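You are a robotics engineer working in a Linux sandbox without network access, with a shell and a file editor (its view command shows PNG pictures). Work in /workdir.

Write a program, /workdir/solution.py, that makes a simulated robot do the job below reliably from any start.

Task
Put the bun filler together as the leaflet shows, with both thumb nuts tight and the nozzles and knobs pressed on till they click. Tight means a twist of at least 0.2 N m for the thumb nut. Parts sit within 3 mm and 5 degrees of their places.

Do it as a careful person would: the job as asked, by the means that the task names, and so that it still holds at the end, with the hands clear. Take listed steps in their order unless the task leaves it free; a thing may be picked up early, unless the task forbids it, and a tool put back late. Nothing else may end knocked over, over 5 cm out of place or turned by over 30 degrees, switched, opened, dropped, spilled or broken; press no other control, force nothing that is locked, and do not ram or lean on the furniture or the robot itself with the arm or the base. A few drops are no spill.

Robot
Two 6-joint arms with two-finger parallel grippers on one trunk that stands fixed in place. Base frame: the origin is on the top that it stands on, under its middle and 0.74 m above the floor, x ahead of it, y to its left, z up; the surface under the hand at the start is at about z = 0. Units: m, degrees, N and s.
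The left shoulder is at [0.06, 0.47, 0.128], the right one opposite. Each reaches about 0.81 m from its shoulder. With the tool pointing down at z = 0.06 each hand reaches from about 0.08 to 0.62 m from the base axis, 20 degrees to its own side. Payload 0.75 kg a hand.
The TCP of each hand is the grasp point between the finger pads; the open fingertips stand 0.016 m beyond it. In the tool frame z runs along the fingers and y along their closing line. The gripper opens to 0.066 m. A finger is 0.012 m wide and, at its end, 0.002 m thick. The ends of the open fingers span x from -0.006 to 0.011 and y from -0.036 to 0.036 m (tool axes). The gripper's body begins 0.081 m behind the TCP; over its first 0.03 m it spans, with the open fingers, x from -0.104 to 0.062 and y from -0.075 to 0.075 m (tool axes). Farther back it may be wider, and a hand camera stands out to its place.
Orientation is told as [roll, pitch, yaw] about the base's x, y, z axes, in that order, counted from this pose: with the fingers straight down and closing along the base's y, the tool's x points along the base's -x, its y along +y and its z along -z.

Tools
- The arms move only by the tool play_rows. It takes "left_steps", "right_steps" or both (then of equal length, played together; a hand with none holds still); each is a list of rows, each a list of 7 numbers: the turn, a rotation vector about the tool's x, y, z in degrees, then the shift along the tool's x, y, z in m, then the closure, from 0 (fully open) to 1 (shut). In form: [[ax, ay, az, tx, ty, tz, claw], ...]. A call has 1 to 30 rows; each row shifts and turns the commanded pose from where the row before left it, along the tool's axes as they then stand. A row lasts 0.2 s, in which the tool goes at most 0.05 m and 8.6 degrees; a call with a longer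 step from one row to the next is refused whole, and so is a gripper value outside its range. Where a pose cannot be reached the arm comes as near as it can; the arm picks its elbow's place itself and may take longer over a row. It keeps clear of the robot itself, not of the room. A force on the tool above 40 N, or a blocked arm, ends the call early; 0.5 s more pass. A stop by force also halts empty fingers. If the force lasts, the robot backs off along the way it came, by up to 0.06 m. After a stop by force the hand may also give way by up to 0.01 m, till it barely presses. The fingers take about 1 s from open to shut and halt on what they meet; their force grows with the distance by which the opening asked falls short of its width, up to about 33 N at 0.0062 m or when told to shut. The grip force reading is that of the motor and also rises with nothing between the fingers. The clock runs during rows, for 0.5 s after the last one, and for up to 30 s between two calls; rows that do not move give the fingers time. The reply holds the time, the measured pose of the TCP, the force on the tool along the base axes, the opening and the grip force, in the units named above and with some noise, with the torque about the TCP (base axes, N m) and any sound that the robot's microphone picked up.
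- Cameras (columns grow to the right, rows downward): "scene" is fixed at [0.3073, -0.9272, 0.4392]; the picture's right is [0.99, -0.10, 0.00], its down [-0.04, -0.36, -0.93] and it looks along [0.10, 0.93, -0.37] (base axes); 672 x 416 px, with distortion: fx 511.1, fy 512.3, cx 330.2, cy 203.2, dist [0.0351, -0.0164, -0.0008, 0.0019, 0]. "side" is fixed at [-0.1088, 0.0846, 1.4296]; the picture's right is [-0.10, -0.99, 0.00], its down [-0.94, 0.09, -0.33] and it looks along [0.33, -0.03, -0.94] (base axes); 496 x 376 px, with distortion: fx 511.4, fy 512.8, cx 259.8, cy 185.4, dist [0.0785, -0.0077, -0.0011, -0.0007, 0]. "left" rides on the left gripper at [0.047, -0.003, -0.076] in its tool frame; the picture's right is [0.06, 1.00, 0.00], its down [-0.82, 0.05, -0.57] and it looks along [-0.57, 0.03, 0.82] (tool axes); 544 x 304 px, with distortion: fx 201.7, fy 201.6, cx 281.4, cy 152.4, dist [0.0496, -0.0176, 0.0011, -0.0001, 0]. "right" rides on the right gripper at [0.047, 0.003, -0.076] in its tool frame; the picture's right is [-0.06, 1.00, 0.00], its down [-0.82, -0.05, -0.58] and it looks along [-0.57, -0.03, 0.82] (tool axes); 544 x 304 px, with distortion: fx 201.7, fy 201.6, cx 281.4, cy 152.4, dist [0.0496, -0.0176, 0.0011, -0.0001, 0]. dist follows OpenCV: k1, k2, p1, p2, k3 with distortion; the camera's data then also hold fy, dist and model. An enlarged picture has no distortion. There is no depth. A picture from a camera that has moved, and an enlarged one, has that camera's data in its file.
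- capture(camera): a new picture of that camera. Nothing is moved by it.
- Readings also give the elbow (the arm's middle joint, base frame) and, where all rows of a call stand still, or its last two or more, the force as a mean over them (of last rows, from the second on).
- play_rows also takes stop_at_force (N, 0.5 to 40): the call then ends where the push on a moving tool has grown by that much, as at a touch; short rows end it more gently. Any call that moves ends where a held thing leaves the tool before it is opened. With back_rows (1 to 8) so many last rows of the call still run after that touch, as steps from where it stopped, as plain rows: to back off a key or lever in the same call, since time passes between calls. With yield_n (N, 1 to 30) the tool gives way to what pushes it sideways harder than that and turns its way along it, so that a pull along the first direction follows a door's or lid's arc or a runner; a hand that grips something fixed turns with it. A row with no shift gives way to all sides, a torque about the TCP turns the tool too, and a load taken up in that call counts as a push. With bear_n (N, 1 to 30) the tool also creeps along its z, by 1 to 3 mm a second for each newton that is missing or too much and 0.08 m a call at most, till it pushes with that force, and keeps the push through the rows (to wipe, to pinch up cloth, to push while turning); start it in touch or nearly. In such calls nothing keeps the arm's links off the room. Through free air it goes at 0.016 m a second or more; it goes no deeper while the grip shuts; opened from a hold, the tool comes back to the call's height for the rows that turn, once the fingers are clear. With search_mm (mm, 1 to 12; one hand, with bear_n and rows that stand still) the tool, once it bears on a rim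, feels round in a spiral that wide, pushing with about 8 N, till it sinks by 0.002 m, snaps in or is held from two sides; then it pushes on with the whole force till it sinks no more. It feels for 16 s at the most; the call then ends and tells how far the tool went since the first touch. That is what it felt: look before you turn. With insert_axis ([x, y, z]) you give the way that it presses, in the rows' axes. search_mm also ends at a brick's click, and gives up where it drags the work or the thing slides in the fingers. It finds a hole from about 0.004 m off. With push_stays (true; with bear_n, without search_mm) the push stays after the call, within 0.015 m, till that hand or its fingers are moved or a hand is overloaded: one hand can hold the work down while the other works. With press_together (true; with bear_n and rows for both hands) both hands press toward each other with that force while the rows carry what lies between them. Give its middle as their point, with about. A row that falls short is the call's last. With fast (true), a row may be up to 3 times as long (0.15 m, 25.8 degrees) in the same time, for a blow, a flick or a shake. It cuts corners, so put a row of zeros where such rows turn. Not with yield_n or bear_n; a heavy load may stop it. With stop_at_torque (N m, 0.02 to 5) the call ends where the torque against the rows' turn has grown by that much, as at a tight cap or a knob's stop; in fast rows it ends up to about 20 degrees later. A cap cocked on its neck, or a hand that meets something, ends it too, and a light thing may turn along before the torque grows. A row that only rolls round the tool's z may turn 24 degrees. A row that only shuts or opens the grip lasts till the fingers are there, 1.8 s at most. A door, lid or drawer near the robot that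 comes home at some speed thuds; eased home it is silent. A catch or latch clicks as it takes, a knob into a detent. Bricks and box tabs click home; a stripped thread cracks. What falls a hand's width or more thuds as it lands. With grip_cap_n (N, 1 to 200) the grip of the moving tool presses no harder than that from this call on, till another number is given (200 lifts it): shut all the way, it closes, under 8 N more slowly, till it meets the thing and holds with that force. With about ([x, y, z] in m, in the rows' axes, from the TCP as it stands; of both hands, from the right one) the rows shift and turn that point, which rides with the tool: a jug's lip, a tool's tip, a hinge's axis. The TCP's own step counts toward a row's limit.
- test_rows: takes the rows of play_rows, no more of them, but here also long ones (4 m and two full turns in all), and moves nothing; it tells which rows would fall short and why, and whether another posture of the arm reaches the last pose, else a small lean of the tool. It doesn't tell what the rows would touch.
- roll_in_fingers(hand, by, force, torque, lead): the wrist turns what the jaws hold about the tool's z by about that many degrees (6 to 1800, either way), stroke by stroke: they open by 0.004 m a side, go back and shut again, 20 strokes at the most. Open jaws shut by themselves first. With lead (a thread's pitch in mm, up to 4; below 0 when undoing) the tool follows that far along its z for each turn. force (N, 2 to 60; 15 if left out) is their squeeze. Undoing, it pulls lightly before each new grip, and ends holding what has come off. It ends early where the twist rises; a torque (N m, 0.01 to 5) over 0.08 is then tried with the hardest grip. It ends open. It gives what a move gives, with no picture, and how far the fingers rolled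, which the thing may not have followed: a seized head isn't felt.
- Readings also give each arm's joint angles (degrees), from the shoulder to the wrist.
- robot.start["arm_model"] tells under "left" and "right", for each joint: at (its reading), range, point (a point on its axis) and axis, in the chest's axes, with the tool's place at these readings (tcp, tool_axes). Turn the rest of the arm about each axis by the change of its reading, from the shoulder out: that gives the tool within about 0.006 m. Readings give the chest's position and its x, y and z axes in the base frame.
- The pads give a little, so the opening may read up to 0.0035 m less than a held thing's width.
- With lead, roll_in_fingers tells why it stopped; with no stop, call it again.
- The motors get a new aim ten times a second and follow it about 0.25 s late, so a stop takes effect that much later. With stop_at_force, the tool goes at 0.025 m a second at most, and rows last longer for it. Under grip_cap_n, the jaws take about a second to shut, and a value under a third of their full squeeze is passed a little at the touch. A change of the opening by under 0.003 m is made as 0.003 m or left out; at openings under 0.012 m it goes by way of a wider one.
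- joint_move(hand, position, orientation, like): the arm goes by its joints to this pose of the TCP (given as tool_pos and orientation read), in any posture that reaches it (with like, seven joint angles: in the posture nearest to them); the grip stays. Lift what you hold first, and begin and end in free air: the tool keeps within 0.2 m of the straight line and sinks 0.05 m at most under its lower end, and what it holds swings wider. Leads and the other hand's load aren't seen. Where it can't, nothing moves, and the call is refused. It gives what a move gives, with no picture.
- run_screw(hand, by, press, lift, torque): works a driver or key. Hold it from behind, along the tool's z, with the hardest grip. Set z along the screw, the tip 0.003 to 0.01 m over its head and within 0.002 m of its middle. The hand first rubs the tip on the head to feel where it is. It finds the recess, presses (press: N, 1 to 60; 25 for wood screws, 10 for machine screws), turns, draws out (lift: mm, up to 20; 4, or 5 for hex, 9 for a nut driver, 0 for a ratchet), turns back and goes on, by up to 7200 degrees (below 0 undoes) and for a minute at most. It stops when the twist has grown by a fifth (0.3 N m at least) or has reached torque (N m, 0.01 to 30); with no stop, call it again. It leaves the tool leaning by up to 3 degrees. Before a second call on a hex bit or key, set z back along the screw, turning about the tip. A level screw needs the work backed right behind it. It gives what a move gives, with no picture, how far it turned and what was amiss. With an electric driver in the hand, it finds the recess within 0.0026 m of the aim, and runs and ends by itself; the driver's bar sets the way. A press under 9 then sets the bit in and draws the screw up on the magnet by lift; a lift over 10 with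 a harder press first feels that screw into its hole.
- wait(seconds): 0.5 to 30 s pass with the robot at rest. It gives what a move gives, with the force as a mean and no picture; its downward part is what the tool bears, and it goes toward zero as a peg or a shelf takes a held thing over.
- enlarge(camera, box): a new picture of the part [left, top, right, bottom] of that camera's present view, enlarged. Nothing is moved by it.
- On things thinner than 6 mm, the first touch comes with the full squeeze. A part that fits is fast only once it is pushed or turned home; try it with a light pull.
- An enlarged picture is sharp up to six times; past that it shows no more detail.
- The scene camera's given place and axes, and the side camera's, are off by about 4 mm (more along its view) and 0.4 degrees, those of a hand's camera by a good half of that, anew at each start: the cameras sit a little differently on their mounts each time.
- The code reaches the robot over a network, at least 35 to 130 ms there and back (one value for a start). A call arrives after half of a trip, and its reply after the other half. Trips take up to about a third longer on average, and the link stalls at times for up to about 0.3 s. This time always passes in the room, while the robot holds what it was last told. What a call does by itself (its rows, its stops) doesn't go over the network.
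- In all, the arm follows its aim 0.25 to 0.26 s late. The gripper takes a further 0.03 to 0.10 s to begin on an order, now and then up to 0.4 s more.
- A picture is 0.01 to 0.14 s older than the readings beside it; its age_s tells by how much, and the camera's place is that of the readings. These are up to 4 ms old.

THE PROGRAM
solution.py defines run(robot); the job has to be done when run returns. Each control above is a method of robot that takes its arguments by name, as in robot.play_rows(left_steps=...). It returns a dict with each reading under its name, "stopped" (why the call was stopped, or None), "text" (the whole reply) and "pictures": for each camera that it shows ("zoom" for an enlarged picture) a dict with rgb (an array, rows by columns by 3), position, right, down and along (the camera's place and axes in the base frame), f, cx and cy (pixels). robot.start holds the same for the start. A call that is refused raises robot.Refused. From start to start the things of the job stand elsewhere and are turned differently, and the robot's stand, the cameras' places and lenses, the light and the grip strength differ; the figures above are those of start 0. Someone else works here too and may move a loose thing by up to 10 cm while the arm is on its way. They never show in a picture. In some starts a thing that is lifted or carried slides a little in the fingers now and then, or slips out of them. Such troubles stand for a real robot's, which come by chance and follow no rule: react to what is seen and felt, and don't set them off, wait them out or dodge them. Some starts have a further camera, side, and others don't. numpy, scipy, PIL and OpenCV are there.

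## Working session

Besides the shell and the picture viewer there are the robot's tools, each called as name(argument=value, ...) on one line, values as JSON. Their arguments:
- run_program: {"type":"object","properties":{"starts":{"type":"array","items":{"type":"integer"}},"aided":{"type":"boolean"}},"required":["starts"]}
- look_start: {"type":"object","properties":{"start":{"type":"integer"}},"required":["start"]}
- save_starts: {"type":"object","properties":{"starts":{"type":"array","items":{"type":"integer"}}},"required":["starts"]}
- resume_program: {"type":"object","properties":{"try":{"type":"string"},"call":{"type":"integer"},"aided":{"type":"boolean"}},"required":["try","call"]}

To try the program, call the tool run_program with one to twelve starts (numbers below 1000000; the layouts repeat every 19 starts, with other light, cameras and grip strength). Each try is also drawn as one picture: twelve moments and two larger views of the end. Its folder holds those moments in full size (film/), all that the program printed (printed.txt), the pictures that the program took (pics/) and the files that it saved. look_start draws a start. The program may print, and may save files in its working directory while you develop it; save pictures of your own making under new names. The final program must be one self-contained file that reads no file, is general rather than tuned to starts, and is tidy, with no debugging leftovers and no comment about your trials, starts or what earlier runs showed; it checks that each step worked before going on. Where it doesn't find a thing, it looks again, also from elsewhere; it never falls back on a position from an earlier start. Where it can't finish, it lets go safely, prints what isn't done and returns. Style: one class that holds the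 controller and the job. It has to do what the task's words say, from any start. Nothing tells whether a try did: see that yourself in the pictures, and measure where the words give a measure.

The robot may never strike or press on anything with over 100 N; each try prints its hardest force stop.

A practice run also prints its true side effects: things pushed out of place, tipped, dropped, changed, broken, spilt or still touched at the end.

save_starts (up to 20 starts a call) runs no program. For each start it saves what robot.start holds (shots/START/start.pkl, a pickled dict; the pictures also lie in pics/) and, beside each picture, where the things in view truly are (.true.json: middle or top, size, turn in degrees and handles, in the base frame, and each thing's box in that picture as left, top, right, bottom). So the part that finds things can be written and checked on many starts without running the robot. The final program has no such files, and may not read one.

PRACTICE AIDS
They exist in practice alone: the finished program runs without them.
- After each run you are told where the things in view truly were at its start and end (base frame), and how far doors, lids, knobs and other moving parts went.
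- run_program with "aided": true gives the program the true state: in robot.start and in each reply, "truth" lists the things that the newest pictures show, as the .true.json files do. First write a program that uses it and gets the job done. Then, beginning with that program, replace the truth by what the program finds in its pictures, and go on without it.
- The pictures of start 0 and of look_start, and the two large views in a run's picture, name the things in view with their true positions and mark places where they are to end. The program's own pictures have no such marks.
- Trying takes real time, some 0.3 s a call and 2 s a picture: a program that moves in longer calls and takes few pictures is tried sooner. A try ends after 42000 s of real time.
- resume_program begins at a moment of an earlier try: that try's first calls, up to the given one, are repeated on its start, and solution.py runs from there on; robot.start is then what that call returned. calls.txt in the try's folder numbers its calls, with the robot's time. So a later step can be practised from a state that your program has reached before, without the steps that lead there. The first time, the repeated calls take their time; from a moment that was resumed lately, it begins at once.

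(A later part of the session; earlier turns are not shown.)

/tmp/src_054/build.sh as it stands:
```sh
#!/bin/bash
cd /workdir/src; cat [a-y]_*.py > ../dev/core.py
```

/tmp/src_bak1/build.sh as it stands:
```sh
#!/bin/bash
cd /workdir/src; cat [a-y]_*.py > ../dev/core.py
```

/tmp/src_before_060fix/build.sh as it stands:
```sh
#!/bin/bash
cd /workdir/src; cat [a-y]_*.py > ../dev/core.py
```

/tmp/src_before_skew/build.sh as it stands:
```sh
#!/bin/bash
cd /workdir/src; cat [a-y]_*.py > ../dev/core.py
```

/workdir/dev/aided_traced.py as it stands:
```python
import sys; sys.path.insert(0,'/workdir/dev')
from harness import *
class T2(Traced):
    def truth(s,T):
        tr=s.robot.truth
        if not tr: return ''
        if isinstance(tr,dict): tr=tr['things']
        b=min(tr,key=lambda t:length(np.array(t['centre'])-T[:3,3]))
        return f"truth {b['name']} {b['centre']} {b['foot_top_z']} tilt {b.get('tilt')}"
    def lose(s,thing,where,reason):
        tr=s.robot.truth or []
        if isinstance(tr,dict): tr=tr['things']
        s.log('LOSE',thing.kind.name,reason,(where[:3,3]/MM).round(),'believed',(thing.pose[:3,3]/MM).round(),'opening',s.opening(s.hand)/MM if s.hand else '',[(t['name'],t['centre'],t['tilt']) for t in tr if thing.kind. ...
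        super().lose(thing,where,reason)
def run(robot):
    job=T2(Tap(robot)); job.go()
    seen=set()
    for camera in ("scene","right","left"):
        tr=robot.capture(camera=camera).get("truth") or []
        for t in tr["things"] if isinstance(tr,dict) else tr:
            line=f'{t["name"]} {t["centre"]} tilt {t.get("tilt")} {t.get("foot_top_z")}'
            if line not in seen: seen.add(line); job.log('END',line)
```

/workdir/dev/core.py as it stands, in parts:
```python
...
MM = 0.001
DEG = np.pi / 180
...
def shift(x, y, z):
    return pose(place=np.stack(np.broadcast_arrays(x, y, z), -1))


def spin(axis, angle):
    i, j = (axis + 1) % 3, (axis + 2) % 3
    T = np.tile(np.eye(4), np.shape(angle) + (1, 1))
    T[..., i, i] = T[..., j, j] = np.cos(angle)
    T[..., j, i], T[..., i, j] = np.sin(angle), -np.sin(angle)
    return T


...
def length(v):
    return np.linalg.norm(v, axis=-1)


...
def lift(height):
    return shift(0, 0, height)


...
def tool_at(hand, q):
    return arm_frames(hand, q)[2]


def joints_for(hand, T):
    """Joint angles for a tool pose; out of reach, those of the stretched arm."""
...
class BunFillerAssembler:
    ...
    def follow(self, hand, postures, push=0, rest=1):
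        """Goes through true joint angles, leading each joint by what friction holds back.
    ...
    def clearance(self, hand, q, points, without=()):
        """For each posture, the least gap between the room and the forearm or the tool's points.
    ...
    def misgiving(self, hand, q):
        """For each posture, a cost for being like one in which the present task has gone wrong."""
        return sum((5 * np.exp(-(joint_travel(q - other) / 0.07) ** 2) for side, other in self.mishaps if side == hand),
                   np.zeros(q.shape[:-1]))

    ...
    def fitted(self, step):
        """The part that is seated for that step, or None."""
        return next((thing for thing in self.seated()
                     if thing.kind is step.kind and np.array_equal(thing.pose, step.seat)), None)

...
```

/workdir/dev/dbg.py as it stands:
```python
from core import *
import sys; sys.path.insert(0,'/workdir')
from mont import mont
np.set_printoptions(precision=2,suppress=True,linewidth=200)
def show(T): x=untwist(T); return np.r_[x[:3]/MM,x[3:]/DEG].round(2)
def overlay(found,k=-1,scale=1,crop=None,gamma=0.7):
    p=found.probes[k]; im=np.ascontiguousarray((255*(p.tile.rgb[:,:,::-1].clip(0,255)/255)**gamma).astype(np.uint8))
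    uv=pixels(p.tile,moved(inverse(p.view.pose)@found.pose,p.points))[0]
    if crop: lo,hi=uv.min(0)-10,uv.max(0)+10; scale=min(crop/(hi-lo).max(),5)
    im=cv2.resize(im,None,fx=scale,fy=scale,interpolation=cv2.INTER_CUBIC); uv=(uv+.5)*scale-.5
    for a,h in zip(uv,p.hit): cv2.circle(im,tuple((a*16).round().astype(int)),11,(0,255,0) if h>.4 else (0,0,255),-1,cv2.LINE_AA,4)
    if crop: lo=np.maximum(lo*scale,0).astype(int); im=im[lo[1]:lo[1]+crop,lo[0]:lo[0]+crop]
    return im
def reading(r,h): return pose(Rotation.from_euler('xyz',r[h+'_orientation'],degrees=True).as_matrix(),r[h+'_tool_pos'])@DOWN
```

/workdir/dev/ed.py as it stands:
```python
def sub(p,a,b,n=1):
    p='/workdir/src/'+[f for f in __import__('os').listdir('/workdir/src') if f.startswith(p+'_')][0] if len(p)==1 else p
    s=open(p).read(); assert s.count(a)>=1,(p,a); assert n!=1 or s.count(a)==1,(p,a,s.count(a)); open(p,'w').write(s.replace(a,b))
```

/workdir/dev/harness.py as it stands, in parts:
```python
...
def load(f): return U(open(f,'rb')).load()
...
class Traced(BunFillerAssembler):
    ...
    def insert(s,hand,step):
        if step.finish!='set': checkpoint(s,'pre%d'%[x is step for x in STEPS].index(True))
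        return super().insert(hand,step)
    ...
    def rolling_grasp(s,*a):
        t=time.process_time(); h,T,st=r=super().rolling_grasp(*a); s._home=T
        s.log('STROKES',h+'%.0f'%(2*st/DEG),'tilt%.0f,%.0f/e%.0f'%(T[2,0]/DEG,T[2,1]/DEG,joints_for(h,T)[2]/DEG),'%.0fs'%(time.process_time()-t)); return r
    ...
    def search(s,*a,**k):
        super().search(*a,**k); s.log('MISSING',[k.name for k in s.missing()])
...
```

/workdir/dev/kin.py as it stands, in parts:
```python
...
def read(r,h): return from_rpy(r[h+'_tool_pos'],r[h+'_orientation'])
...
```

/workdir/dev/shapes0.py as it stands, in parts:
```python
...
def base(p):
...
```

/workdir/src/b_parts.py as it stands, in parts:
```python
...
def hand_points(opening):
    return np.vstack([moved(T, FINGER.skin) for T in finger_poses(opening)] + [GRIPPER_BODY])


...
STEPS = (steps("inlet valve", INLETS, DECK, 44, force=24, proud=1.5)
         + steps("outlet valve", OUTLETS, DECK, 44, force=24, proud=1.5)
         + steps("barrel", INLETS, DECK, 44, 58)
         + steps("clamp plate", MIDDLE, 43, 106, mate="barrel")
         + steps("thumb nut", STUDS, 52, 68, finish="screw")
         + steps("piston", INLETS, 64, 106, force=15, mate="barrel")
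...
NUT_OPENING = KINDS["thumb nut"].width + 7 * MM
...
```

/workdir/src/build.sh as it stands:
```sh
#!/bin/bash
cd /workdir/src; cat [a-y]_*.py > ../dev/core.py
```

```bash
cd /workdir && cat > /tmp/g1.py <<'E'
import sys,glob; sys.path.insert(0,'/workdir/dev')
from harness import *
np.set_printoptions(linewidth=250,suppress=True)
for run in sys.argv[1:]:
  for k in (7,8):
    f=glob.glob(f'/workdir/runs/{run}/ck_{k}.pkl')
    if not f: continue
    d=load(f[0]); job=BunFillerAssembler.__new__(BunFillerAssembler); vars(job).update(d['st']); job.mishaps=[]
    step=STEPS[k]; nut=job.fitted(step); seat=job.base@step.seat
    hand,home,swing=job.rolling_grasp(nut,seat)
    rolls=np.arange(-72,73,8)*DEG
    q=joints_for(hand,home@spin(Z,rolls))
    gap=job.clearance(hand,q,hand_points(NUT_OPENING),[nut])
    ins=np.abs(rolls)<=swing+1e-6
    print(run,k,hand,'swing %.0f'%(swing/DEG),'q6 %.0f'%(joints_for(hand,home)[5]/DEG),'e %.0f'%(joints_for(hand,home)[2]/DEG),'min %.1f'%(gap[ins].min()/MM),(gap/MM).round().astype(int))
E
python /tmp/g1.py $(ls runs | grep "^07[46]_")
```

```text
074_start1150 7 left swing 20 q6 -140 e 51 min 6.1 [ -8 -10 -11  -9  -6  -1   5   8  10  10  10   6   1  -4  -8 -11 -11  -9  -7]
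074_start1150 8 right swing 60 q6 -0 e 71 min 7.8 [11 11 11 11 11 11 11 10 10 10  8  8  8  9 10 10  9  7  6]
074_start954 7 left swing 24 q6 -136 e 87 min 2.8 [ -7 -10 -10  -9  -6  -1   5   9  11  12  11   8   3  -3  -7 -10 -10  -9  -6]
074_start954 8 left swing 60 q6 -88 e 49 min 2.2 [11 10 10 10 10 10 10 10  6  3  2  3  4  5  6  5  3  1  1]
074_start956 7 left swing 20 q6 -140 e 57 min 7.5 [-6 -7 -7 -4  0  4  7 10 10 10 11  7  2 -3 -6 -7 -7 -4 -1]
074_start956 8 right swing 60 q6 -0 e 62 min 7.9 [11 11 11 11 11 11 11 10 10 10  8  8  8 10 10 10  9  6  6]
074_start960 7 left swing 20 q6 -140 e 51 min 6.0 [ -8 -11 -11  -9  -6  -1   5   9  10  10  10   6   1  -4  -8 -11 -11  -9  -7]
074_start960 8 right swing 60 q6 -0 e 71 min 7.8 [11 11 11 11 11 11 11 10 10 10  8  8  8 10 10 10  9  6  6]
074_start962 7 left swing 12 q6 -140 e 44 min 3.8 [-15 -17 -17 -16 -12  -7  -2   1   4   6   4   0  -4 -10 -14 -17 -17 -17 -14]
074_start962 8 right swing 60 q6 0 e 71 min 7.6 [11 11 11 11 11 11 11 10 11  9  8  8  9 10 10  9  8  6  6]
074_start963 7 right swing 24 q6 -36 e 49 min 3.6 [-5 -7 -7 -6 -2  3  7  9  9  9 10  7  4 -1 -5 -7 -7 -5 -3]
074_start963 8 right swing 60 q6 0 e 92 min 7.8 [10 10 10 10 11 11 11 11 11  9  8  8  9 10 10 10  8  6  6]
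076_start1334 7 left swing 24 q6 -136 e 87 min 2.9 [ -7 -10 -10  -9  -6  -1   5   9  11  12  11   8   3  -3  -7 -10 -10  -9  -6]
076_start1334 8 left swing 60 q6 -88 e 48 min 2.2 [11 10 10 10 10 10 10 10  6  3  2  3  4  5  6  5  4  1  1]
076_start1337 7 right swing 28 q6 -40 e 52 min 3.6 [-3 -4 -4 -4 -3  1  4  7 10 10 10  7  4  1 -3 -4 -4 -4 -3]
076_start1337 8 right swing 60 q6 0 e 93 min 8.0 [10 10 10 10 11 11 11 11 11  9  8  8  8 10 10 10  8  6  6]
076_start954 7 left swing 24 q6 -136 e 87 min 2.7 [ -7 -10 -10  -9  -6  -1   5   9  11  12  11   7   3  -3  -7 -10 -10  -9  -6]
076_start954 8 left swing 60 q6 -88 e 49 min 2.2 [11 10 10 10 10 10 10 10  6  3  2  3  4  5  6  5  3  1  1]
076_start956 7 left swing 20 q6 -140 e 57 min 7.3 [-6 -7 -7 -4  0  4  7 10 10 10 11  7  2 -3 -6 -7 -7 -4 -1]
076_start956 8 right swing 60 q6 0 e 62 min 7.9 [11 11 11 11 11 11 11 10 10 10  8  8  8 10 10 10  9  6  6]
```

```bash
cd /workdir && cat > /tmp/e.py <<'E'
from ed import sub
sub('g','''            room = distance_transform_edt(np.r_[False, gap > 2 * MM, False])[1:-1].clip(max=16) - 1
            middle = np.argmax(room - 0.1 * np.abs(rolls))
            swing = 4 * DEG * room[middle]
            if room[middle] > 1:
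                narrow = max(1 - gap[np.abs(rolls - rolls[middle]) <= swing].min() / 0.007, 0)
                cost = strain + 15 / room[middle] + narrow + self.misgiving(hand, postures[middle])
                best = min(best, (cost, hand, tool_at(hand, postures[middle]), swing), key=lambda option: option[0])
''','''            for margin in (2 * MM, 5 * MM):
                room = distance_transform_edt(np.r_[False, gap > margin, False])[1:-1].clip(max=16) - 1
                middle = np.argmax(room - 0.1 * np.abs(rolls))
                swing, tool = 4 * DEG * room[middle], tool_at(hand, postures[middle])
                if room[middle] > 1:
                    narrow = max(1 - gap[np.abs(rolls - rolls[middle]) <= swing].min() / 0.007, 0)
                    cost = strain + 15 / room[middle] + 3 * narrow ** 2 + self.misgiving(hand, postures[middle])
                    best = min(best, (cost, hand, tool, swing), key=lambda option: option[0])
''')
sub('h','''        self.follow(hand, [joints_for(hand, lift(max(self.miss(hand, home)[Z] - MM, 0)) @ home)] * 2, push=0.5)

''','''        self.ease_off(hand, home)

    def ease_off(self, hand, home):
        """Lets the tool bear only lightly, right over home: a part that has clicked stays as the fingers lean it."""
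        aim = np.zeros(2)
        for _ in range(4 if self.clicked and self.arms[hand].held else 1):
            height = max(self.miss(hand, home)[Z] - MM, 0)
            self.follow(hand, [joints_for(hand, shift(*aim, height) @ home)] * 2, push=0.5)
            miss = self.miss(hand, home)[:2]
            if length(miss) < MM:
                break
            aim = np.clip(aim - miss, -6 * MM, 6 * MM)

''')
E
PYTHONPATH=dev:$PYTHONPATH python /tmp/e.py && bash src/build.sh && python /tmp/g1.py $(ls runs | grep "^07[46]_"); ls runs/*/ck_7.pkl | wc -l; ls runs/*/ck_pre17.pkl | tr '\n' ' '
```

```text
074_start1150 7 left swing 20 q6 -140 e 51 min 6.1 [ -8 -10 -11  -9  -6  -1   5   8  10  10  10   6   1  -4  -8 -11 -11  -9  -7]
074_start1150 8 right swing 60 q6 -0 e 71 min 7.8 [11 11 11 11 11 11 11 10 10 10  8  8  8  9 10 10  9  7  6]
074_start954 7 left swing 24 q6 -136 e 87 min 2.8 [ -7 -10 -10  -9  -6  -1   5   9  11  12  11   8   3  -3  -7 -10 -10  -9  -6]
074_start954 8 left swing 28 q6 40 e 54 min 8.2 [ 1  0 -1  1  2  5  8 10 10 10 10 10  8  5  1  0  0 -1  1]
074_start956 7 left swing 20 q6 -140 e 57 min 7.5 [-6 -7 -7 -4  0  4  7 10 10 10 11  7  2 -3 -6 -7 -7 -4 -1]
074_start956 8 right swing 60 q6 -0 e 62 min 7.9 [11 11 11 11 11 11 11 10 10 10  8  8  8 10 10 10  9  6  6]
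074_start960 7 left swing 20 q6 -140 e 51 min 6.0 [ -8 -11 -11  -9  -6  -1   5   9  10  10  10   6   1  -4  -8 -11 -11  -9  -7]
074_start960 8 right swing 60 q6 -0 e 71 min 7.8 [11 11 11 11 11 11 11 10 10 10  8  8  8 10 10 10  9  6  6]
074_start962 7 left swing 16 q6 -140 e 38 min 3.2 [-12 -14 -14 -12  -9  -4   1   5   9  10   7   3  -2  -7 -11 -14 -14 -13 -10]
074_start962 8 right swing 60 q6 0 e 71 min 7.6 [11 11 11 11 11 11 11 10 11  9  8  8  9 10 10  9  8  6  6]
074_start963 7 right swing 20 q6 -36 e 49 min 7.5 [-5 -7 -7 -6 -2  3  7  9  9  9 10  7  4 -1 -5 -7 -7 -5 -3]
074_start963 8 right swing 60 q6 -4 e 88 min 5.0 [11 11 12 12 12 11 11 11 11  7  6  5  6  7  8  8  6  4  3]
076_start1334 7 left swing 24 q6 -136 e 87 min 2.9 [ -7 -10 -10  -9  -6  -1   5   9  11  12  11   8   3  -3  -7 -10 -10  -9  -6]
076_start1334 8 left swing 28 q6 40 e 53 min 8.2 [ 1  0 -1  1  2  5  8 10 10 10 10 10  8  6  1  0  0 -1  1]
076_start1337 7 right swing 24 q6 -36 e 50 min 4.2 [-5 -7 -7 -6 -2  2  7  9  9  9 10  8  4 -1 -5 -7 -7 -6 -3]
076_start1337 8 right swing 60 q6 -52 e 88 min 5.4 [ 6  5  5  7 10 11 11 11 12 12 12 11 11 11 11  8  6  5  6]
076_start954 7 left swing 24 q6 -136 e 87 min 2.7 [ -7 -10 -10  -9  -6  -1   5   9  11  12  11   7   3  -3  -7 -10 -10  -9  -6]
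076_start954 8 left swing 32 q6 40 e 54 min 5.2 [ 1  0 -1  1  2  5  8 10 10 10 10 10  8  5  1  0  0  0  2]
076_start956 7 left swing 20 q6 -140 e 57 min 7.3 [-6 -7 -7 -4  0  4  7 10 10 10 11  7  2 -3 -6 -7 -7 -4 -1]
076_start956 8 right swing 60 q6 0 e 62 min 7.9 [11 11 11 11 11 11 11 10 10 10  8  8  8 10 10 10  9  6  6]
67
runs/032_start1/ck_pre17.pkl runs/041_start16/ck_pre17.pkl runs/042_start40/ck_pre17.pkl runs/044_start40/ck_pre17.pkl runs/045_start29/ck_pre17.pkl runs/045_start38/ck_pre17.pkl runs/047_start36/ck_pre17.pkl runs/051_start25/ck_pre17.pkl runs/051_start26/ck_pre17.pkl runs/051_start28/ck_pre17.pkl runs/051_start30/ck_pre17.pkl runs/051_start34/ck_pre17.pkl runs/051_start37/ck_pre17.pkl runs/051_start43/ck_pre17.pkl runs/051_start46/ck_pre17.pkl runs/052_start190/ck_pre17.pkl runs/052_start191/ck_pre17.pkl runs/052_start192/ck_pre17.pkl runs/052_start193/ck_pre17.pkl runs/052_start194/ck_pre17.pkl runs/052_start195/ck_pre17.pkl runs/052_start200/ck_pre17.pkl runs/052_start202/ck_pre17.pkl runs/052_start203/ck_pre17.pkl runs/052_start204/ck_pre17.pkl runs/052_start206/ck_pre17.pkl runs/052_start207/ck_pre17.pkl runs/054_start380/ck_pre17.pkl runs/054_start385/ck_pre17.pkl runs/054_start386/ck_pre17.pkl runs/054_start387/ck_pre17.pkl runs/054_start388/ck_pre17.pkl runs/054_start389/ck_pre17.pkl runs/054_start390/ck_pre17.pkl runs/054_start391/ck_pre17.pkl runs/054_start394/ck_pre17.pkl runs/054_start395/ck_pre17.pkl runs/054_start398/ck_pre17.pkl runs/059_start578/ck_pre17.pkl runs/060_start760/ck_pre17.pkl runs/060_start761/ck_pre17.pkl runs/060_start762/ck_pre17.pkl runs/060_start763/ck_pre17.pkl runs/060_start764/ck_pre17.pkl runs/060_start766/ck_pre17.pkl runs/060_start767/ck_pre17.pkl runs/060_start773/ck_pre17.pkl runs/060_start775/ck_pre17.pkl runs/060_start776/ck_pre17.pkl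 runs/060_start777/ck_pre17.pkl runs/063_start760/ck_pre17.pkl runs/074_start1150/ck_pre17.pkl runs/074_start954/ck_pre17.pkl runs/074_start956/ck_pre17.pkl runs/074_start960/ck_pre17.pkl runs/074_start962/ck_pre17.pkl runs/074_start963/ck_pre17.pkl runs/076_start1334/ck_pre17.pkl runs/076_start1337/ck_pre17.pkl runs/076_start954/ck_pre17.pkl runs/076_start956/ck_pre17.pkl 
```

```bash
cd /workdir && cat > /tmp/e.py <<'E'
from ed import sub
sub('g','3 * narrow ** 2 +','2 * narrow +')
E
PYTHONPATH=dev:$PYTHONPATH python /tmp/e.py && bash src/build.sh && cat > /tmp/g2.py <<'E'
import sys,glob,re,importlib.util; sys.path.insert(0,'/workdir/dev')
from harness import *
from multiprocessing import Pool
src=open('/workdir/dev/final_075.py').read()
m=re.search(r'    def rolling_grasp.*?return best\[1:\]\n',src,re.S).group(0)
import textwrap; ns=dict(vars(core)); exec(textwrap.dedent(m),ns); old=ns['rolling_grasp']
runs={}
for f in sorted(glob.glob('/workdir/runs/0[567]*/ck_8.pkl')):
    r=f.split('/')[-2]
    if os.path.exists(f.replace('ck_8','ck_7')): runs[int(r.split('start')[1])%19]=r
def one(l):
    out=f'{l:2d} {runs[l]:14s}'
    for k in (7,8):
        d=load(f'/workdir/runs/{runs[l]}/ck_{k}.pkl'); job=BunFillerAssembler.__new__(BunFillerAssembler); vars(job).update(d['st']); job.mishaps=[]
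        step=STEPS[k]; nut=job.fitted(step); seat=job.base@step.seat
        for fn in (old,BunFillerAssembler.rolling_grasp):
            hand,home,swing=fn(job,nut,seat)
            q=joints_for(hand,home@spin(Z,np.arange(-swing,swing+1e-6,4*DEG)))
            gap=job.clearance(hand,q,hand_points(NUT_OPENING),[nut])
            out+=' | %s sw%2.0f e%3.0f g%.1f'%(hand[0],swing/DEG,joints_for(hand,home)[2]/DEG,gap.min()/MM)
        out+='   '
    return out
with Pool(4) as p: print('\n'.join(p.map(one,sorted(runs))))
E
python /tmp/g2.py
```

```text
 0 060_start760   | l sw16 e 47 g3.2 | l sw16 e 47 g3.2    | r sw60 e 80 g6.5 | r sw60 e 82 g7.2   
 1 060_start761   | l sw16 e 59 g3.5 | l sw16 e 58 g6.2    | r sw60 e 88 g7.9 | r sw60 e 88 g7.9   
 2 060_start762   | r sw24 e 63 g2.9 | r sw20 e 63 g5.4    | l sw60 e 59 g7.5 | l sw60 e 59 g7.5   
 3 060_start763   | r sw24 e 48 g3.0 | r sw20 e 47 g5.6    | r sw60 e 90 g6.5 | r sw44 e 84 g5.2   
 4 076_start954   | l sw24 e 87 g2.7 | l sw20 e 87 g5.2    | l sw60 e 49 g2.1 | l sw32 e 54 g5.2   
 5 059_start575   | r sw28 e 50 g2.9 | r sw28 e 50 g2.9    | r sw60 e 94 g6.9 | r sw60 e 94 g6.9   
 6 076_start956   | l sw20 e 57 g4.4 | l sw20 e 57 g4.4    | r sw60 e 62 g7.3 | r sw60 e 62 g7.3   
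 7 076_start1337  | r sw28 e 52 g2.1 | r sw20 e 50 g6.2    | r sw60 e 93 g6.9 | r sw44 e 86 g5.8   
 8 059_start578   | r sw28 e 54 g3.0 | r sw20 e 54 g7.1    | r sw60 e 96 g6.5 | r sw44 e 90 g5.3   
 9 054_start389   | l sw20 e 67 g4.5 | l sw20 e 67 g4.5    | r sw60 e 65 g7.8 | r sw60 e 65 g7.8   
10 074_start960   | l sw20 e 51 g3.8 | l sw20 e 51 g3.8    | r sw60 e 71 g7.5 | r sw60 e 71 g7.5   
11 054_start391   | l sw16 e 59 g3.5 | l sw16 e 58 g6.2    | r sw60 e 89 g7.9 | r sw60 e 89 g7.9   
12 074_start962   | l sw12 e 44 g2.0 | l sw16 e 38 g3.2    | r sw60 e 71 g6.5 | r sw60 e 74 g7.2   
13 074_start963   | r sw24 e 49 g3.6 | r sw20 e 49 g5.9    | r sw60 e 92 g6.7 | r sw44 e 85 g5.5   
14 054_start394   | l sw20 e 53 g2.1 | l sw20 e 53 g2.1    | r sw60 e 75 g6.7 | r sw60 e 75 g6.7   
15 060_start775   | r sw24 e 48 g3.1 | r sw20 e 47 g5.7    | r sw60 e 90 g6.6 | r sw44 e 84 g5.4   
16 060_start776   | r sw24 e 49 g3.3 | r sw20 e 47 g5.9    | r sw60 e 91 g6.8 | r sw44 e 84 g5.6   
17 060_start777   | r sw28 e 52 g2.1 | r sw20 e 51 g6.1    | r sw60 e 93 g6.8 | r sw44 e 86 g5.7   
18 054_start398   | r sw28 e 49 g2.1 | r sw20 e 48 g6.1    | r sw60 e 92 g7.2 | r sw60 e 92 g7.2   
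```

```bash
cd /workdir && grep -n -A8 "^def stretch" src/*.py | head -14; cat > /tmp/e.py <<'E'
from ed import sub
sub('g','2 * narrow +','3 * narrow +')
sub('g','for margin in (2 * MM, 5 * MM):','for margin in (2 * MM, 6 * MM):')
E
PYTHONPATH=dev:$PYTHONPATH python /tmp/e.py && bash src/build.sh && python /tmp/g2.py
```

```text
src/a_geometry.py:148:def stretch(q):
src/a_geometry.py-149-    """A cost for a nearly straight elbow, with which the tool is hard to place."""
src/a_geometry.py-150-    return (np.maximum(62 - q[..., 2] / DEG, 0) / 18) ** 2
src/a_geometry.py-151-
src/a_geometry.py-152-
src/a_geometry.py-153-def crowding(hand, T):
src/a_geometry.py-154-    """A cost for a low hand so near its own shoulder that the robot may refuse to take it there."""
src/a_geometry.py-155-    spine = moved(T, np.array([(0, 0, -0.05), (0, 0, -0.14)])) - SHOULDER[hand]
src/a_geometry.py-156-    return (np.maximum(0.178 - length(spine[..., :2]).min(-1), 0) / 0.008) ** 2
 0 060_start760   | l sw16 e 47 g3.2 | l sw16 e 47 g3.2    | r sw60 e 80 g6.5 | r sw60 e 82 g7.2   
 1 060_start761   | l sw16 e 59 g3.5 | l sw16 e 58 g6.2    | r sw60 e 88 g7.9 | r sw60 e 88 g7.9   
 2 060_start762   | r sw24 e 63 g2.9 | r sw20 e 60 g4.6    | l sw60 e 59 g7.5 | l sw60 e 59 g7.5   
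 3 060_start763   | r sw24 e 48 g3.0 | r sw20 e 47 g7.1    | r sw60 e 90 g6.5 | r sw60 e 88 g6.8   
 4 076_start954   | l sw24 e 87 g2.7 | l sw20 e 87 g7.0    | l sw60 e 49 g2.1 | l sw28 e 54 g6.9   
 5 059_start575   | r sw28 e 50 g2.9 | r sw20 e 54 g7.4    | r sw60 e 94 g6.9 | r sw60 e 94 g6.9   
 6 076_start956   | l sw20 e 57 g4.4 | l sw20 e 57 g4.4    | r sw60 e 62 g7.3 | r sw60 e 62 g7.3   
 7 076_start1337  | r sw28 e 52 g2.1 | r sw20 e 50 g6.2    | r sw60 e 93 g6.9 | r sw60 e 88 g6.5   
 8 059_start578   | r sw28 e 54 g3.0 | r sw20 e 57 g7.4    | r sw60 e 96 g6.5 | r sw60 e 94 g6.7   
 9 054_start389   | l sw20 e 67 g4.5 | l sw20 e 67 g4.5    | r sw60 e 65 g7.8 | r sw60 e 65 g7.8   
10 074_start960   | l sw20 e 51 g3.8 | l sw20 e 51 g3.8    | r sw60 e 71 g7.5 | r sw60 e 71 g7.5   
11 054_start391   | l sw16 e 59 g3.5 | l sw16 e 58 g6.2    | r sw60 e 89 g7.9 | r sw60 e 89 g7.9   
12 074_start962   | l sw12 e 44 g2.0 | l sw16 e 38 g3.2    | r sw60 e 71 g6.5 | r sw60 e 74 g7.2   
13 074_start963   | r sw24 e 49 g3.6 | r sw20 e 49 g7.5    | r sw60 e 92 g6.7 | r sw60 e 87 g6.4   
14 054_start394   | l sw20 e 53 g2.1 | l sw20 e 53 g2.1    | r sw60 e 75 g6.7 | r sw48 e 72 g7.0   
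15 060_start775   | r sw24 e 48 g3.1 | r sw20 e 47 g7.2    | r sw60 e 90 g6.6 | r sw60 e 85 g6.3   
16 060_start776   | r sw24 e 49 g3.3 | r sw20 e 47 g7.5    | r sw60 e 91 g6.8 | r sw60 e 86 g6.5   
17 060_start777   | r sw28 e 52 g2.1 | r sw20 e 51 g6.1    | r sw60 e 93 g6.8 | r sw60 e 88 g6.4   
18 054_start398   | r sw28 e 49 g2.1 | r sw20 e 48 g6.1    | r sw60 e 92 g7.2 | r sw60 e 92 g7.2   
```

```bash
cd /workdir && cp dev/aided_traced.py solution.py
```

```text
(no output)
```

run_program(starts=[954,1334,956,1336,962,1342,1337,964,952,955], aided=true)

```text
start 954: the program ran to its end; ended at 1774 s after 1342 calls; force stops 0; side effects: none; picture: runs/077_start954/film.png
truly, at the start (base frame, m): filler base middle [0.398, 0.17, 0.076], turned -90.0 degrees; inlet valve middle [0.138, 0.036, 0.011], turned -80.0 degrees; outlet valve middle [0.252, -0.135, 0.011], turned -113.0 degrees; pump barrel middle [0.27, 0.474, 0.035], turned 40.0 degrees; piston middle [0.472, -0.088, 0.044], turned 6.0 degrees; rod guide middle [0.539, -0.238, 0.008], turned -56.0 degrees; inlet valve middle [0.339, -0.119, 0.011], turned -47.0 degrees; outlet valve middle [0.429, -0.118, 0.011], turned 177.0 degrees; pump barrel middle [0.288, 0.351, 0.035], turned 100.0 degrees; piston middle [0.261, 0.12, 0.044], turned 55.0 degrees; rod guide middle [0.268, 0.235, 0.008], turned -153.0 degrees; clamp plate middle [0.135, 0.221, 0.005], turned 50.0 degrees; push bar middle [0.503, 0.449, 0.007], turned 110.0 degrees; hopper lid middle [0.636, 0.505, 0.018], turned -36.0 degrees; thumb nut middle [0.344, -0.21, 0.011], turned -94.0 degrees; nozzle middle [0.19, -0.046, 0.018], turned 134.0 degrees
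truly, at the end (base frame, m): filler base middle [0.397, 0.17, 0.076], turned -90.0 degrees; inlet valve middle [0.415, 0.137, 0.047], turned -97.0 degrees; outlet valve middle [0.359, 0.137, 0.047], turned -68.0 degrees; pump barrel middle [0.415, 0.137, 0.071], turned -1.0 degrees; piston middle [0.415, 0.083, 0.108], turned 53.0 degrees; rod guide middle [0.414, 0.084, 0.108], turned -13.0 degrees; outlet valve middle [0.358, 0.083, 0.047], turned -123.0 degrees; pump barrel middle [0.415, 0.083, 0.071], turned 9.0 degrees; piston middle [0.415, 0.137, 0.108], turned 72.0 degrees; rod guide middle [0.415, 0.137, 0.108], turned -153.0 degrees; clamp plate middle [0.416, 0.109, 0.048], turned 90.0 degrees; push bar middle [0.415, 0.111, 0.135], turned 91.0 degrees; hopper lid middle [0.401, 0.282, 0.161], turned -66.0 degrees; thumb nut middle [0.415, 0.025, 0.063], turned -85.0 degrees; nozzle middle [0.358, 0.083, 0.07], turned 14.0 degrees; thumb nut middle [0.415, 0.195, 0.063], turned 21.0 degrees

start 1334: the program ran to its end; ended at 1787 s after 1359 calls; force stops 0; side effects: none; picture: runs/077_start1334/film.png
truly, at the start (base frame, m): filler base middle [0.398, 0.17, 0.076], turned -90.0 degrees; inlet valve middle [0.138, 0.036, 0.011], turned -80.0 degrees; outlet valve middle [0.252, -0.135, 0.011], turned -113.0 degrees; pump barrel middle [0.27, 0.474, 0.035], turned 40.0 degrees; piston middle [0.472, -0.088, 0.044], turned 6.0 degrees; rod guide middle [0.539, -0.238, 0.008], turned -56.0 degrees; inlet valve middle [0.339, -0.119, 0.011], turned -47.0 degrees; outlet valve middle [0.429, -0.118, 0.011], turned 177.0 degrees; pump barrel middle [0.288, 0.351, 0.035], turned 100.0 degrees; piston middle [0.261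, 0.12, 0.044], turned 55.0 degrees; rod guide middle [0.268, 0.235, 0.008], turned -153.0 degrees; clamp plate middle [0.135, 0.221, 0.005], turned 50.0 degrees; push bar middle [0.503, 0.449, 0.007], turned 110.0 degrees; hopper lid middle [0.636, 0.505, 0.018], turned -36.0 degrees; thumb nut middle [0.344, -0.21, 0.011], turned -94.0 degrees; nozzle middle [0.19, -0.046, 0.018], turned 134.0 degrees
truly, at the end (base frame, m): filler base middle [0.397, 0.17, 0.076], turned -90.0 degrees; inlet valve middle [0.415, 0.137, 0.047], turned -96.0 degrees; pump barrel middle [0.414, 0.138, 0.071], turned -3.0 degrees; piston middle [0.415, 0.084, 0.108], turned 66.0 degrees; rod guide middle [0.415, 0.084, 0.108], turned -12.0 degrees; inlet valve middle [0.415, 0.083, 0.047], turned -18.0 degrees; outlet valve middle [0.358, 0.084, 0.047], turned -127.0 degrees; pump barrel middle [0.415, 0.083, 0.071], turned 9.0 degrees; piston middle [0.415, 0.138, 0.108], turned 76.0 degrees; rod guide middle [0.415, 0.137, 0.108], turned -152.0 degrees; clamp plate middle [0.415, 0.11, 0.048], turned 90.0 degrees; push bar middle [0.415, 0.11, 0.135], turned 89.0 degrees; hopper lid middle [0.402, 0.282, 0.161], turned -66.0 degrees; thumb nut middle [0.415, 0.025, 0.063], turned -74.0 degrees; nozzle middle [0.359, 0.083, 0.07], turned 9.0 degrees; thumb nut middle [0.415, 0.195, 0.063], turned 21.0 degrees
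Setback: the thumb nut is not where it was

start 956: the program ran to its end; ended at 1825 s after 1328 calls; force stops 0; side effects: none; picture: runs/077_start956/film.png
truly, at the start (base frame, m): filler base middle [0.408, 0.063, 0.076], turned -88.0 degrees; inlet valve middle [0.308, 0.159, 0.011], turned -166.0 degrees; outlet valve middle [0.25, 0.097, 0.011], turned -103.0 degrees; pump barrel middle [0.691, 0.32, 0.035], turned 154.0 degrees; piston middle [0.457, -0.249, 0.044], turned 101.0 degrees; rod guide middle [0.3, -0.029, 0.008], turned -100.0 degrees; inlet valve middle [0.234, 0.179, 0.011], turned -164.0 degrees; outlet valve middle [0.504, 0.077, 0.011], turned 103.0 degrees; pump barrel middle [0.421, 0.28, 0.035], turned -68.0 degrees; piston middle [0.105, -0.104, 0.044], turned -47.0 degrees; rod guide middle [0.4, -0.232, 0.008], turned 102.0 degrees; clamp plate middle [0.27, 0.414, 0.005], turned 67.0 degrees; push bar middle [0.528, 0.296, 0.007], turned -172.0 degrees; hopper lid middle [0.477, 0.406, 0.018], turned -153.0 degrees; thumb nut middle [0.254, -0.143, 0.011], turned -67.0 degrees; nozzle middle [0.584, -0.258, 0.018], turned 155.0 degrees
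truly, at the end (base frame, m): filler base middle [0.408, 0.064, 0.076], turned -88.0 degrees; outlet valve middle [0.37, 0.03, 0.047], turned -101.0 degrees; pump barrel middle [0.429, -0.023, 0.071], turned 102.0 degrees; piston middle [0.427, 0.032, 0.108], turned 176.0 degrees; rod guide middle [0.426, 0.031, 0.108], turned -85.0 degrees; inlet valve middle [0.427, 0.031, 0.047], turned -146.0 degrees; outlet valve middle [0.372, -0.024, 0.047], turned 120.0 degrees; pump barrel middle [0.427, 0.032, 0.071], turned -53.0 degrees; piston middle [0.43, -0.022, 0.108], turned -91.0 degrees; rod guide middle [0.429, -0.022, 0.108], turned 119.0 degrees; clamp plate middle [0.428, 0.004, 0.048], turned -87.0 degrees; push bar middle [0.428, 0.005, 0.135], turned 92.0 degrees; hopper lid middle [0.408, 0.175, 0.161], turned 172.0 degrees; thumb nut middle [0.431, -0.081, 0.063], turned -74.0 degrees; nozzle middle [0.372, -0.025, 0.07], turned 18.0 degrees; thumb nut middle [0.424, 0.089, 0.063], turned -136.0 degrees
Setback: the push bar has shifted too far in the fingers

start 1336: the program ran to its end; ended at 1717 s after 1292 calls; force stops 0; side effects: none; picture: runs/077_start1336/film.png
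truly, at the start (base frame, m): filler base middle [0.408, 0.063, 0.076], turned -88.0 degrees; inlet valve middle [0.308, 0.159, 0.011], turned -166.0 degrees; outlet valve middle [0.25, 0.097, 0.011], turned -103.0 degrees; pump barrel middle [0.691, 0.32, 0.035], turned 154.0 degrees; piston middle [0.457, -0.249, 0.044], turned 101.0 degrees; rod guide middle [0.3, -0.029, 0.008], turned -100.0 degrees; inlet valve middle [0.234, 0.179, 0.011], turned -164.0 degrees; outlet valve middle [0.504, 0.077, 0.011], turned 103.0 degrees; pump barrel middle [0.421, 0.28, 0.035], turned -68.0 degrees; piston middle [0.105, -0.104, 0.044], turned -47.0 degrees; rod guide middle [0.4, -0.232, 0.008], turned 102.0 degrees; clamp plate middle [0.27, 0.414, 0.005], turned 67.0 degrees; push bar middle [0.528, 0.296, 0.007], turned -172.0 degrees; hopper lid middle [0.477, 0.406, 0.018], turned -153.0 degrees; thumb nut middle [0.254, -0.143, 0.011], turned -67.0 degrees; nozzle middle [0.584, -0.258, 0.018], turned 155.0 degrees
truly, at the end (base frame, m): filler base middle [0.408, 0.063, 0.076], turned -88.0 degrees; inlet valve middle [0.429, -0.023, 0.047], turned -179.0 degrees; outlet valve middle [0.371, 0.029, 0.047], turned -101.0 degrees; pump barrel middle [0.428, -0.022, 0.071], turned 99.0 degrees; piston middle [0.428, -0.022, 0.108], turned 124.0 degrees; rod guide middle [0.426, 0.031, 0.108], turned -84.0 degrees; inlet valve middle [0.426, 0.031, 0.047], turned -146.0 degrees; pump barrel middle [0.426, 0.031, 0.071], turned -52.0 degrees; piston middle [0.426, 0.031, 0.108], turned 58.0 degrees; rod guide middle [0.427, -0.022, 0.108], turned 121.0 degrees; clamp plate middle [0.427, 0.005, 0.048], turned -88.0 degrees; push bar middle [0.427, 0.004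, 0.135], turned 92.0 degrees; hopper lid middle [0.408, 0.176, 0.161], turned 179.0 degrees; thumb nut middle [0.431, -0.081, 0.063], turned -72.0 degrees; nozzle middle [0.373, -0.025, 0.07], turned 16.0 degrees; thumb nut middle [0.424, 0.089, 0.063], turned -121.0 degrees
Setback: the push bar has shifted too far in the fingers
Setback: the push bar has shifted too far in the fingers

start 962: the program ran to its end; ended at 1702 s after 1325 calls; force stops 0; side effects: none; picture: runs/077_start962/film.png
truly, at the start (base frame, m): filler base middle [0.437, 0.015, 0.076], turned -90.0 degrees; inlet valve middle [0.277, 0.172, 0.011], turned -1.0 degrees; outlet valve middle [0.257, -0.146, 0.011], turned 178.0 degrees; pump barrel middle [0.407, 0.257, 0.035], turned 13.0 degrees; piston middle [0.574, -0.354, 0.044], turned 24.0 degrees; rod guide middle [0.079, -0.09, 0.008], turned -19.0 degrees; inlet valve middle [0.199, 0.201, 0.011], turned 51.0 degrees; outlet valve middle [0.26, 0.046, 0.011], turned -124.0 degrees; pump barrel middle [0.397, 0.4, 0.035], turned -60.0 degrees; piston middle [0.248, -0.374, 0.044], turned 115.0 degrees; rod guide middle [0.487, -0.249, 0.008], turned 170.0 degrees; clamp plate middle [0.172, 0.305, 0.005], turned 179.0 degrees; push bar middle [0.13, 0.004, 0.007], turned -16.0 degrees; hopper lid middle [0.513, 0.318, 0.018], turned 89.0 degrees; thumb nut middle [0.409, -0.455, 0.011], turned 42.0 degrees; nozzle middle [0.499, -0.342, 0.018], turned -91.0 degrees
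truly, at the end (base frame, m): filler base middle [0.437, 0.015, 0.076], turned -90.0 degrees; inlet valve middle [0.454, -0.072, 0.047], turned -15.0 degrees; outlet valve middle [0.398, -0.018, 0.047], turned 179.0 degrees; pump barrel middle [0.453, -0.018, 0.071], turned 0.0 degrees; piston middle [0.453, -0.019, 0.108], turned 55.0 degrees; rod guide middle [0.453, -0.073, 0.108], turned -52.0 degrees; inlet valve middle [0.454, -0.017, 0.047], turned 56.0 degrees; outlet valve middle [0.398, -0.071, 0.047], turned -155.0 degrees; pump barrel middle [0.453, -0.072, 0.071], turned -121.0 degrees; piston middle [0.453, -0.073, 0.108], turned 171.0 degrees; rod guide middle [0.453, -0.019, 0.108], turned -124.0 degrees; clamp plate middle [0.454, -0.045, 0.048], turned 89.0 degrees; push bar middle [0.453, -0.046, 0.135], turned -90.0 degrees; hopper lid middle [0.442, 0.127, 0.161], turned 59.0 degrees; thumb nut middle [0.455, 0.04, 0.063], turned 100.0 degrees; nozzle middle [0.398, -0.017, 0.07], turned -163.0 degrees
Setback: the inlet valve is not where it was

start 1342: the program ran to its end; ended at 1793 s after 1348 calls; force stops 0; side effects: none; picture: runs/077_start1342/film.png
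truly, at the start (base frame, m): filler base middle [0.437, 0.015, 0.076], turned -90.0 degrees; inlet valve middle [0.277, 0.172, 0.011], turned -1.0 degrees; outlet valve middle [0.257, -0.146, 0.011], turned 178.0 degrees; pump barrel middle [0.407, 0.257, 0.035], turned 13.0 degrees; piston middle [0.574, -0.354, 0.044], turned 24.0 degrees; rod guide middle [0.079, -0.09, 0.008], turned -19.0 degrees; inlet valve middle [0.199, 0.201, 0.011], turned 51.0 degrees; outlet valve middle [0.26, 0.046, 0.011], turned -124.0 degrees; pump barrel middle [0.397, 0.4, 0.035], turned -60.0 degrees; piston middle [0.248, -0.374, 0.044], turned 115.0 degrees; rod guide middle [0.487, -0.249, 0.008], turned 170.0 degrees; clamp plate middle [0.172, 0.305, 0.005], turned 179.0 degrees; push bar middle [0.13, 0.004, 0.007], turned -16.0 degrees; hopper lid middle [0.513, 0.318, 0.018], turned 89.0 degrees; thumb nut middle [0.409, -0.455, 0.011], turned 42.0 degrees; nozzle middle [0.499, -0.342, 0.018], turned -91.0 degrees
truly, at the end (base frame, m): filler base middle [0.437, 0.015, 0.076], turned -90.0 degrees; inlet valve middle [0.454, -0.072, 0.047], turned 48.0 degrees; outlet valve middle [0.398, -0.018, 0.047], turned 179.0 degrees; pump barrel middle [0.453, -0.018, 0.071], turned -1.0 degrees; piston middle [0.453, -0.018, 0.108], turned 54.0 degrees; rod guide middle [0.453, -0.072, 0.108], turned -32.0 degrees; inlet valve middle [0.454, -0.017, 0.047], turned 65.0 degrees; outlet valve middle [0.397, -0.072, 0.047], turned -155.0 degrees; pump barrel middle [0.453, -0.072, 0.071], turned -106.0 degrees; piston middle [0.453, -0.072, 0.108], turned 169.0 degrees; rod guide middle [0.453, -0.018, 0.108], turned -129.0 degrees; clamp plate middle [0.453, -0.044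, 0.048], turned 90.0 degrees; push bar middle [0.452, -0.045, 0.135], turned -90.0 degrees; hopper lid middle [0.442, 0.127, 0.161], turned 60.0 degrees; thumb nut middle [0.455, 0.04, 0.063], turned 94.0 degrees; nozzle middle [0.397, -0.017, 0.071], turned -166.0 degrees
Setback: the nozzle is not where it was
Setback: the inlet valve is not where it was

start 1337: the program ran to its end; ended at 1799 s after 1326 calls; force stops 0; side effects: none; picture: runs/077_start1337/film.png
truly, at the start (base frame, m): filler base middle [0.366, -0.009, 0.076], turned -87.0 degrees; inlet valve middle [0.485, 0.109, 0.011], turned 51.0 degrees; outlet valve middle [0.494, 0.154, 0.011], turned 61.0 degrees; pump barrel middle [0.164, 0.005, 0.035], turned -72.0 degrees; piston middle [0.256, -0.175, 0.044], turned -114.0 degrees; rod guide middle [0.477, -0.404, 0.008], turned -159.0 degrees; inlet valve middle [0.327, -0.221, 0.011], turned 8.0 degrees; outlet valve middle [0.155, 0.123, 0.011], turned 133.0 degrees; pump barrel middle [0.452, 0.427, 0.035], turned 97.0 degrees; piston middle [0.211, -0.233, 0.044], turned -167.0 degrees; rod guide middle [0.304, -0.363, 0.008], turned -134.0 degrees; clamp plate middle [0.217, 0.28, 0.005], turned 22.0 degrees; push bar middle [0.39, 0.257, 0.007], turned 146.0 degrees; hopper lid middle [0.548, 0.313, 0.018], turned -38.0 degrees; thumb nut middle [0.124, -0.258, 0.011], turned -112.0 degrees; nozzle middle [0.138, -0.161, 0.018], turned 142.0 degrees
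truly, at the end (base frame, m): filler base middle [0.366, -0.009, 0.076], turned -87.0 degrees; inlet valve middle [0.388, -0.095, 0.047], turned -23.0 degrees; outlet valve middle [0.332, -0.098, 0.047], turned -41.0 degrees; pump barrel middle [0.385, -0.041, 0.071], turned -145.0 degrees; piston middle [0.388, -0.095, 0.108], turned -126.0 degrees; rod guide middle [0.385, -0.041, 0.108], turned -110.0 degrees; inlet valve middle [0.385, -0.041, 0.047], turned 26.0 degrees; outlet valve middle [0.329, -0.044, 0.047], turned 154.0 degrees; pump barrel middle [0.388, -0.095, 0.071], turned 11.0 degrees; piston middle [0.385, -0.041, 0.108], turned -180.0 degrees; rod guide middle [0.389, -0.095, 0.108], turned -117.0 degrees; clamp plate middle [0.386, -0.068, 0.048], turned -86.0 degrees; push bar middle [0.387, -0.068, 0.135], turned 93.0 degrees; hopper lid middle [0.365, 0.102, 0.161], turned -50.0 degrees; thumb nut middle [0.382, 0.017, 0.063], turned -103.0 degrees; nozzle middle [0.332, -0.098, 0.07], turned 42.0 degrees

start 964: the program ran to its end; ended at 1704 s after 1214 calls; force stops 0; side effects: none; picture: runs/077_start964/film.png
truly, at the start (base frame, m): filler base middle [0.391, 0.032, 0.076], turned -88.0 degrees; inlet valve middle [0.495, -0.058, 0.011], turned 11.0 degrees; outlet valve middle [0.195, 0.184, 0.011], turned -111.0 degrees; pump barrel middle [0.574, 0.329, 0.035], turned -143.0 degrees; piston middle [0.396, -0.201, 0.044], turned -105.0 degrees; rod guide middle [0.293, -0.181, 0.008], turned -178.0 degrees; inlet valve middle [0.446, 0.238, 0.011], turned -130.0 degrees; outlet valve middle [0.247, -0.033, 0.011], turned -155.0 degrees; pump barrel middle [0.096, 0.046, 0.035], turned 45.0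 degrees; piston middle [0.35, -0.284, 0.044], turned -118.0 degrees; rod guide middle [0.163, -0.319, 0.008], turned -149.0 degrees; clamp plate middle [0.267, 0.255, 0.005], turned -93.0 degrees; push bar middle [0.434, 0.396, 0.007], turned -151.0 degrees; hopper lid middle [0.53, 0.225, 0.018], turned -90.0 degrees; thumb nut middle [0.257, -0.095, 0.011], turned 131.0 degrees; nozzle middle [0.375, -0.425, 0.018], turned 107.0 degrees
truly, at the end (base frame, m): filler base middle [0.39, 0.032, 0.076], turned -88.0 degrees; inlet valve middle [0.409, -0.001, 0.047], turned 43.0 degrees; outlet valve middle [0.355, -0.056, 0.047], turned -109.0 degrees; pump barrel middle [0.409, -0.001, 0.071], turned 113.0 degrees; piston middle [0.41, -0.055, 0.108], turned -102.0 degrees; rod guide middle [0.408, -0.001, 0.108], turned -160.0 degrees; inlet valve middle [0.411, -0.055, 0.047], turned 113.0 degrees; outlet valve middle [0.353, -0.002, 0.047], turned -152.0 degrees; pump barrel middle [0.41, -0.055, 0.071], turned -58.0 degrees; piston middle [0.409, -0.001, 0.108], turned -100.0 degrees; rod guide middle [0.41, -0.055, 0.108], turned 138.0 degrees; clamp plate middle [0.409, -0.028, 0.048], turned -88.0 degrees; push bar middle [0.409, -0.028, 0.135], turned 91.0 degrees; hopper lid middle [0.39, 0.144, 0.161], turned -118.0 degrees; thumb nut middle [0.407, 0.058, 0.063], turned -53.0 degrees; nozzle middle [0.353, -0.002, 0.07], turned -88.0 degrees
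Setback: the barrel has shifted too far in the fingers

start 952: the program ran to its end; ended at 1681 s after 1249 calls; force stops 0; side effects: none; picture: runs/077_start952/film.png
truly, at the start (base frame, m): filler base middle [0.444, -0.091, 0.076], turned 84.0 degrees; inlet valve middle [0.361, 0.19, 0.011], turned -115.0 degrees; outlet valve middle [0.227, -0.109, 0.011], turned -44.0 degrees; pump barrel middle [0.322, -0.034, 0.035], turned 90.0 degrees; piston middle [0.378, -0.299, 0.044], turned -159.0 degrees; rod guide middle [0.153, -0.201, 0.008], turned 134.0 degrees; inlet valve middle [0.316, -0.152, 0.011], turned -35.0 degrees; outlet valve middle [0.433, -0.369, 0.011], turned -27.0 degrees; pump barrel middle [0.14, 0.161, 0.035], turned 97.0 degrees; piston middle [0.267, -0.182, 0.044], turned 15.0 degrees; rod guide middle [0.552, -0.323, 0.008], turned 123.0 degrees; clamp plate middle [0.225, 0.343, 0.005], turned -46.0 degrees; push bar middle [0.436, 0.22, 0.007], turned 98.0 degrees; hopper lid middle [0.558, 0.269, 0.018], turned -29.0 degrees; thumb nut middle [0.285, -0.393, 0.011], turned -58.0 degrees; nozzle middle [0.122, -0.311, 0.018], turned -147.0 degrees
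truly, at the end (base frame, m): filler base middle [0.444, -0.091, 0.076], turned 84.0 degrees; inlet valve middle [0.435, -0.002, 0.047], turned -120.0 degrees; outlet valve middle [0.485, -0.062, 0.047], turned -79.0 degrees; pump barrel middle [0.429, -0.056, 0.071], turned 85.0 degrees; piston middle [0.429, -0.057, 0.108], turned -135.0 degrees; rod guide middle [0.428, -0.057, 0.108], turned 114.0 degrees; inlet valve middle [0.43, -0.056, 0.047], turned -99.0 degrees; pump barrel middle [0.435, -0.003, 0.071], turned 122.0 degrees; piston middle [0.435, -0.002, 0.108], turned -20.0 degrees; rod guide middle [0.434, -0.003, 0.108], turned 179.0 degrees; clamp plate middle [0.432, -0.029, 0.048], turned -96.0 degrees; push bar middle [0.431, -0.03, 0.135], turned -96.0 degrees; hopper lid middle [0.426, -0.202, 0.161], turned -125.0 degrees; thumb nut middle [0.424, -0.114, 0.063], turned -164.0 degrees; nozzle middle [0.491, -0.008, 0.07], turned 74.0 degrees; thumb nut middle [0.442, 0.055, 0.063], turned 87.0 degrees
Setback: the push bar is not where it was

start 955: the program ran to its end; ended at 1776 s after 1238 calls; force stops 0; side effects: none; picture: runs/077_start955/film.png
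truly, at the start (base frame, m): filler base middle [0.38, -0.033, 0.076], turned -94.0 degrees; inlet valve middle [0.154, 0.005, 0.011], turned -145.0 degrees; outlet valve middle [0.378, 0.269, 0.011], turned 176.0 degrees; pump barrel middle [0.268, 0.364, 0.035], turned -159.0 degrees; piston middle [0.48, -0.294, 0.044], turned 78.0 degrees; rod guide middle [0.497, -0.156, 0.008], turned 106.0 degrees; inlet valve middle [0.186, 0.052, 0.011], turned 104.0 degrees; outlet valve middle [0.256, 0.091, 0.011], turned 81.0 degrees; pump barrel middle [0.354, 0.196, 0.035], turned -122.0 degrees; piston middle [0.402, -0.389, 0.044], turned 156.0 degrees; rod guide middle [0.495, -0.418, 0.008], turned 90.0 degrees; clamp plate middle [0.142, 0.208, 0.005], turned -124.0 degrees; push bar middle [0.412, 0.349, 0.007], turned 78.0 degrees; hopper lid middle [0.617, 0.266, 0.018], turned 71.0 degrees; thumb nut middle [0.304, -0.37, 0.011], turned -21.0 degrees; nozzle middle [0.251, -0.194, 0.018], turned 25.0 degrees
truly, at the end (base frame, m): filler base middle [0.38, -0.033, 0.076], turned -94.0 degrees; inlet valve middle [0.395, -0.067, 0.047], turned 166.0 degrees; pump barrel middle [0.392, -0.121, 0.071], turned 166.0 degrees; piston middle [0.392, -0.121, 0.108], turned 93.0 degrees; rod guide middle [0.395, -0.067, 0.108], turned 133.0 degrees; inlet valve middle [0.392, -0.121, 0.047], turned 71.0 degrees; outlet valve middle [0.339, -0.064, 0.047], turned 78.0 degrees; pump barrel middle [0.395, -0.067, 0.071], turned -124.0 degrees; piston middle [0.395, -0.067, 0.108], turned -161.0 degrees; rod guide middle [0.392, -0.121, 0.108], turned 144.0 degrees; clamp plate middle [0.394, -0.094, 0.048], turned -93.0 degrees; push bar middle [0.394, -0.094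, 0.135], turned -93.0 degrees; hopper lid middle [0.391, 0.078, 0.161], turned 36.0 degrees; thumb nut middle [0.388, -0.179, 0.063], turned 21.0 degrees; nozzle middle [0.339, -0.063, 0.071], turned -42.0 degrees; thumb nut middle [0.399, -0.009, 0.063], turned -70.0 degrees
Setback: the push bar is not between the fingers
```

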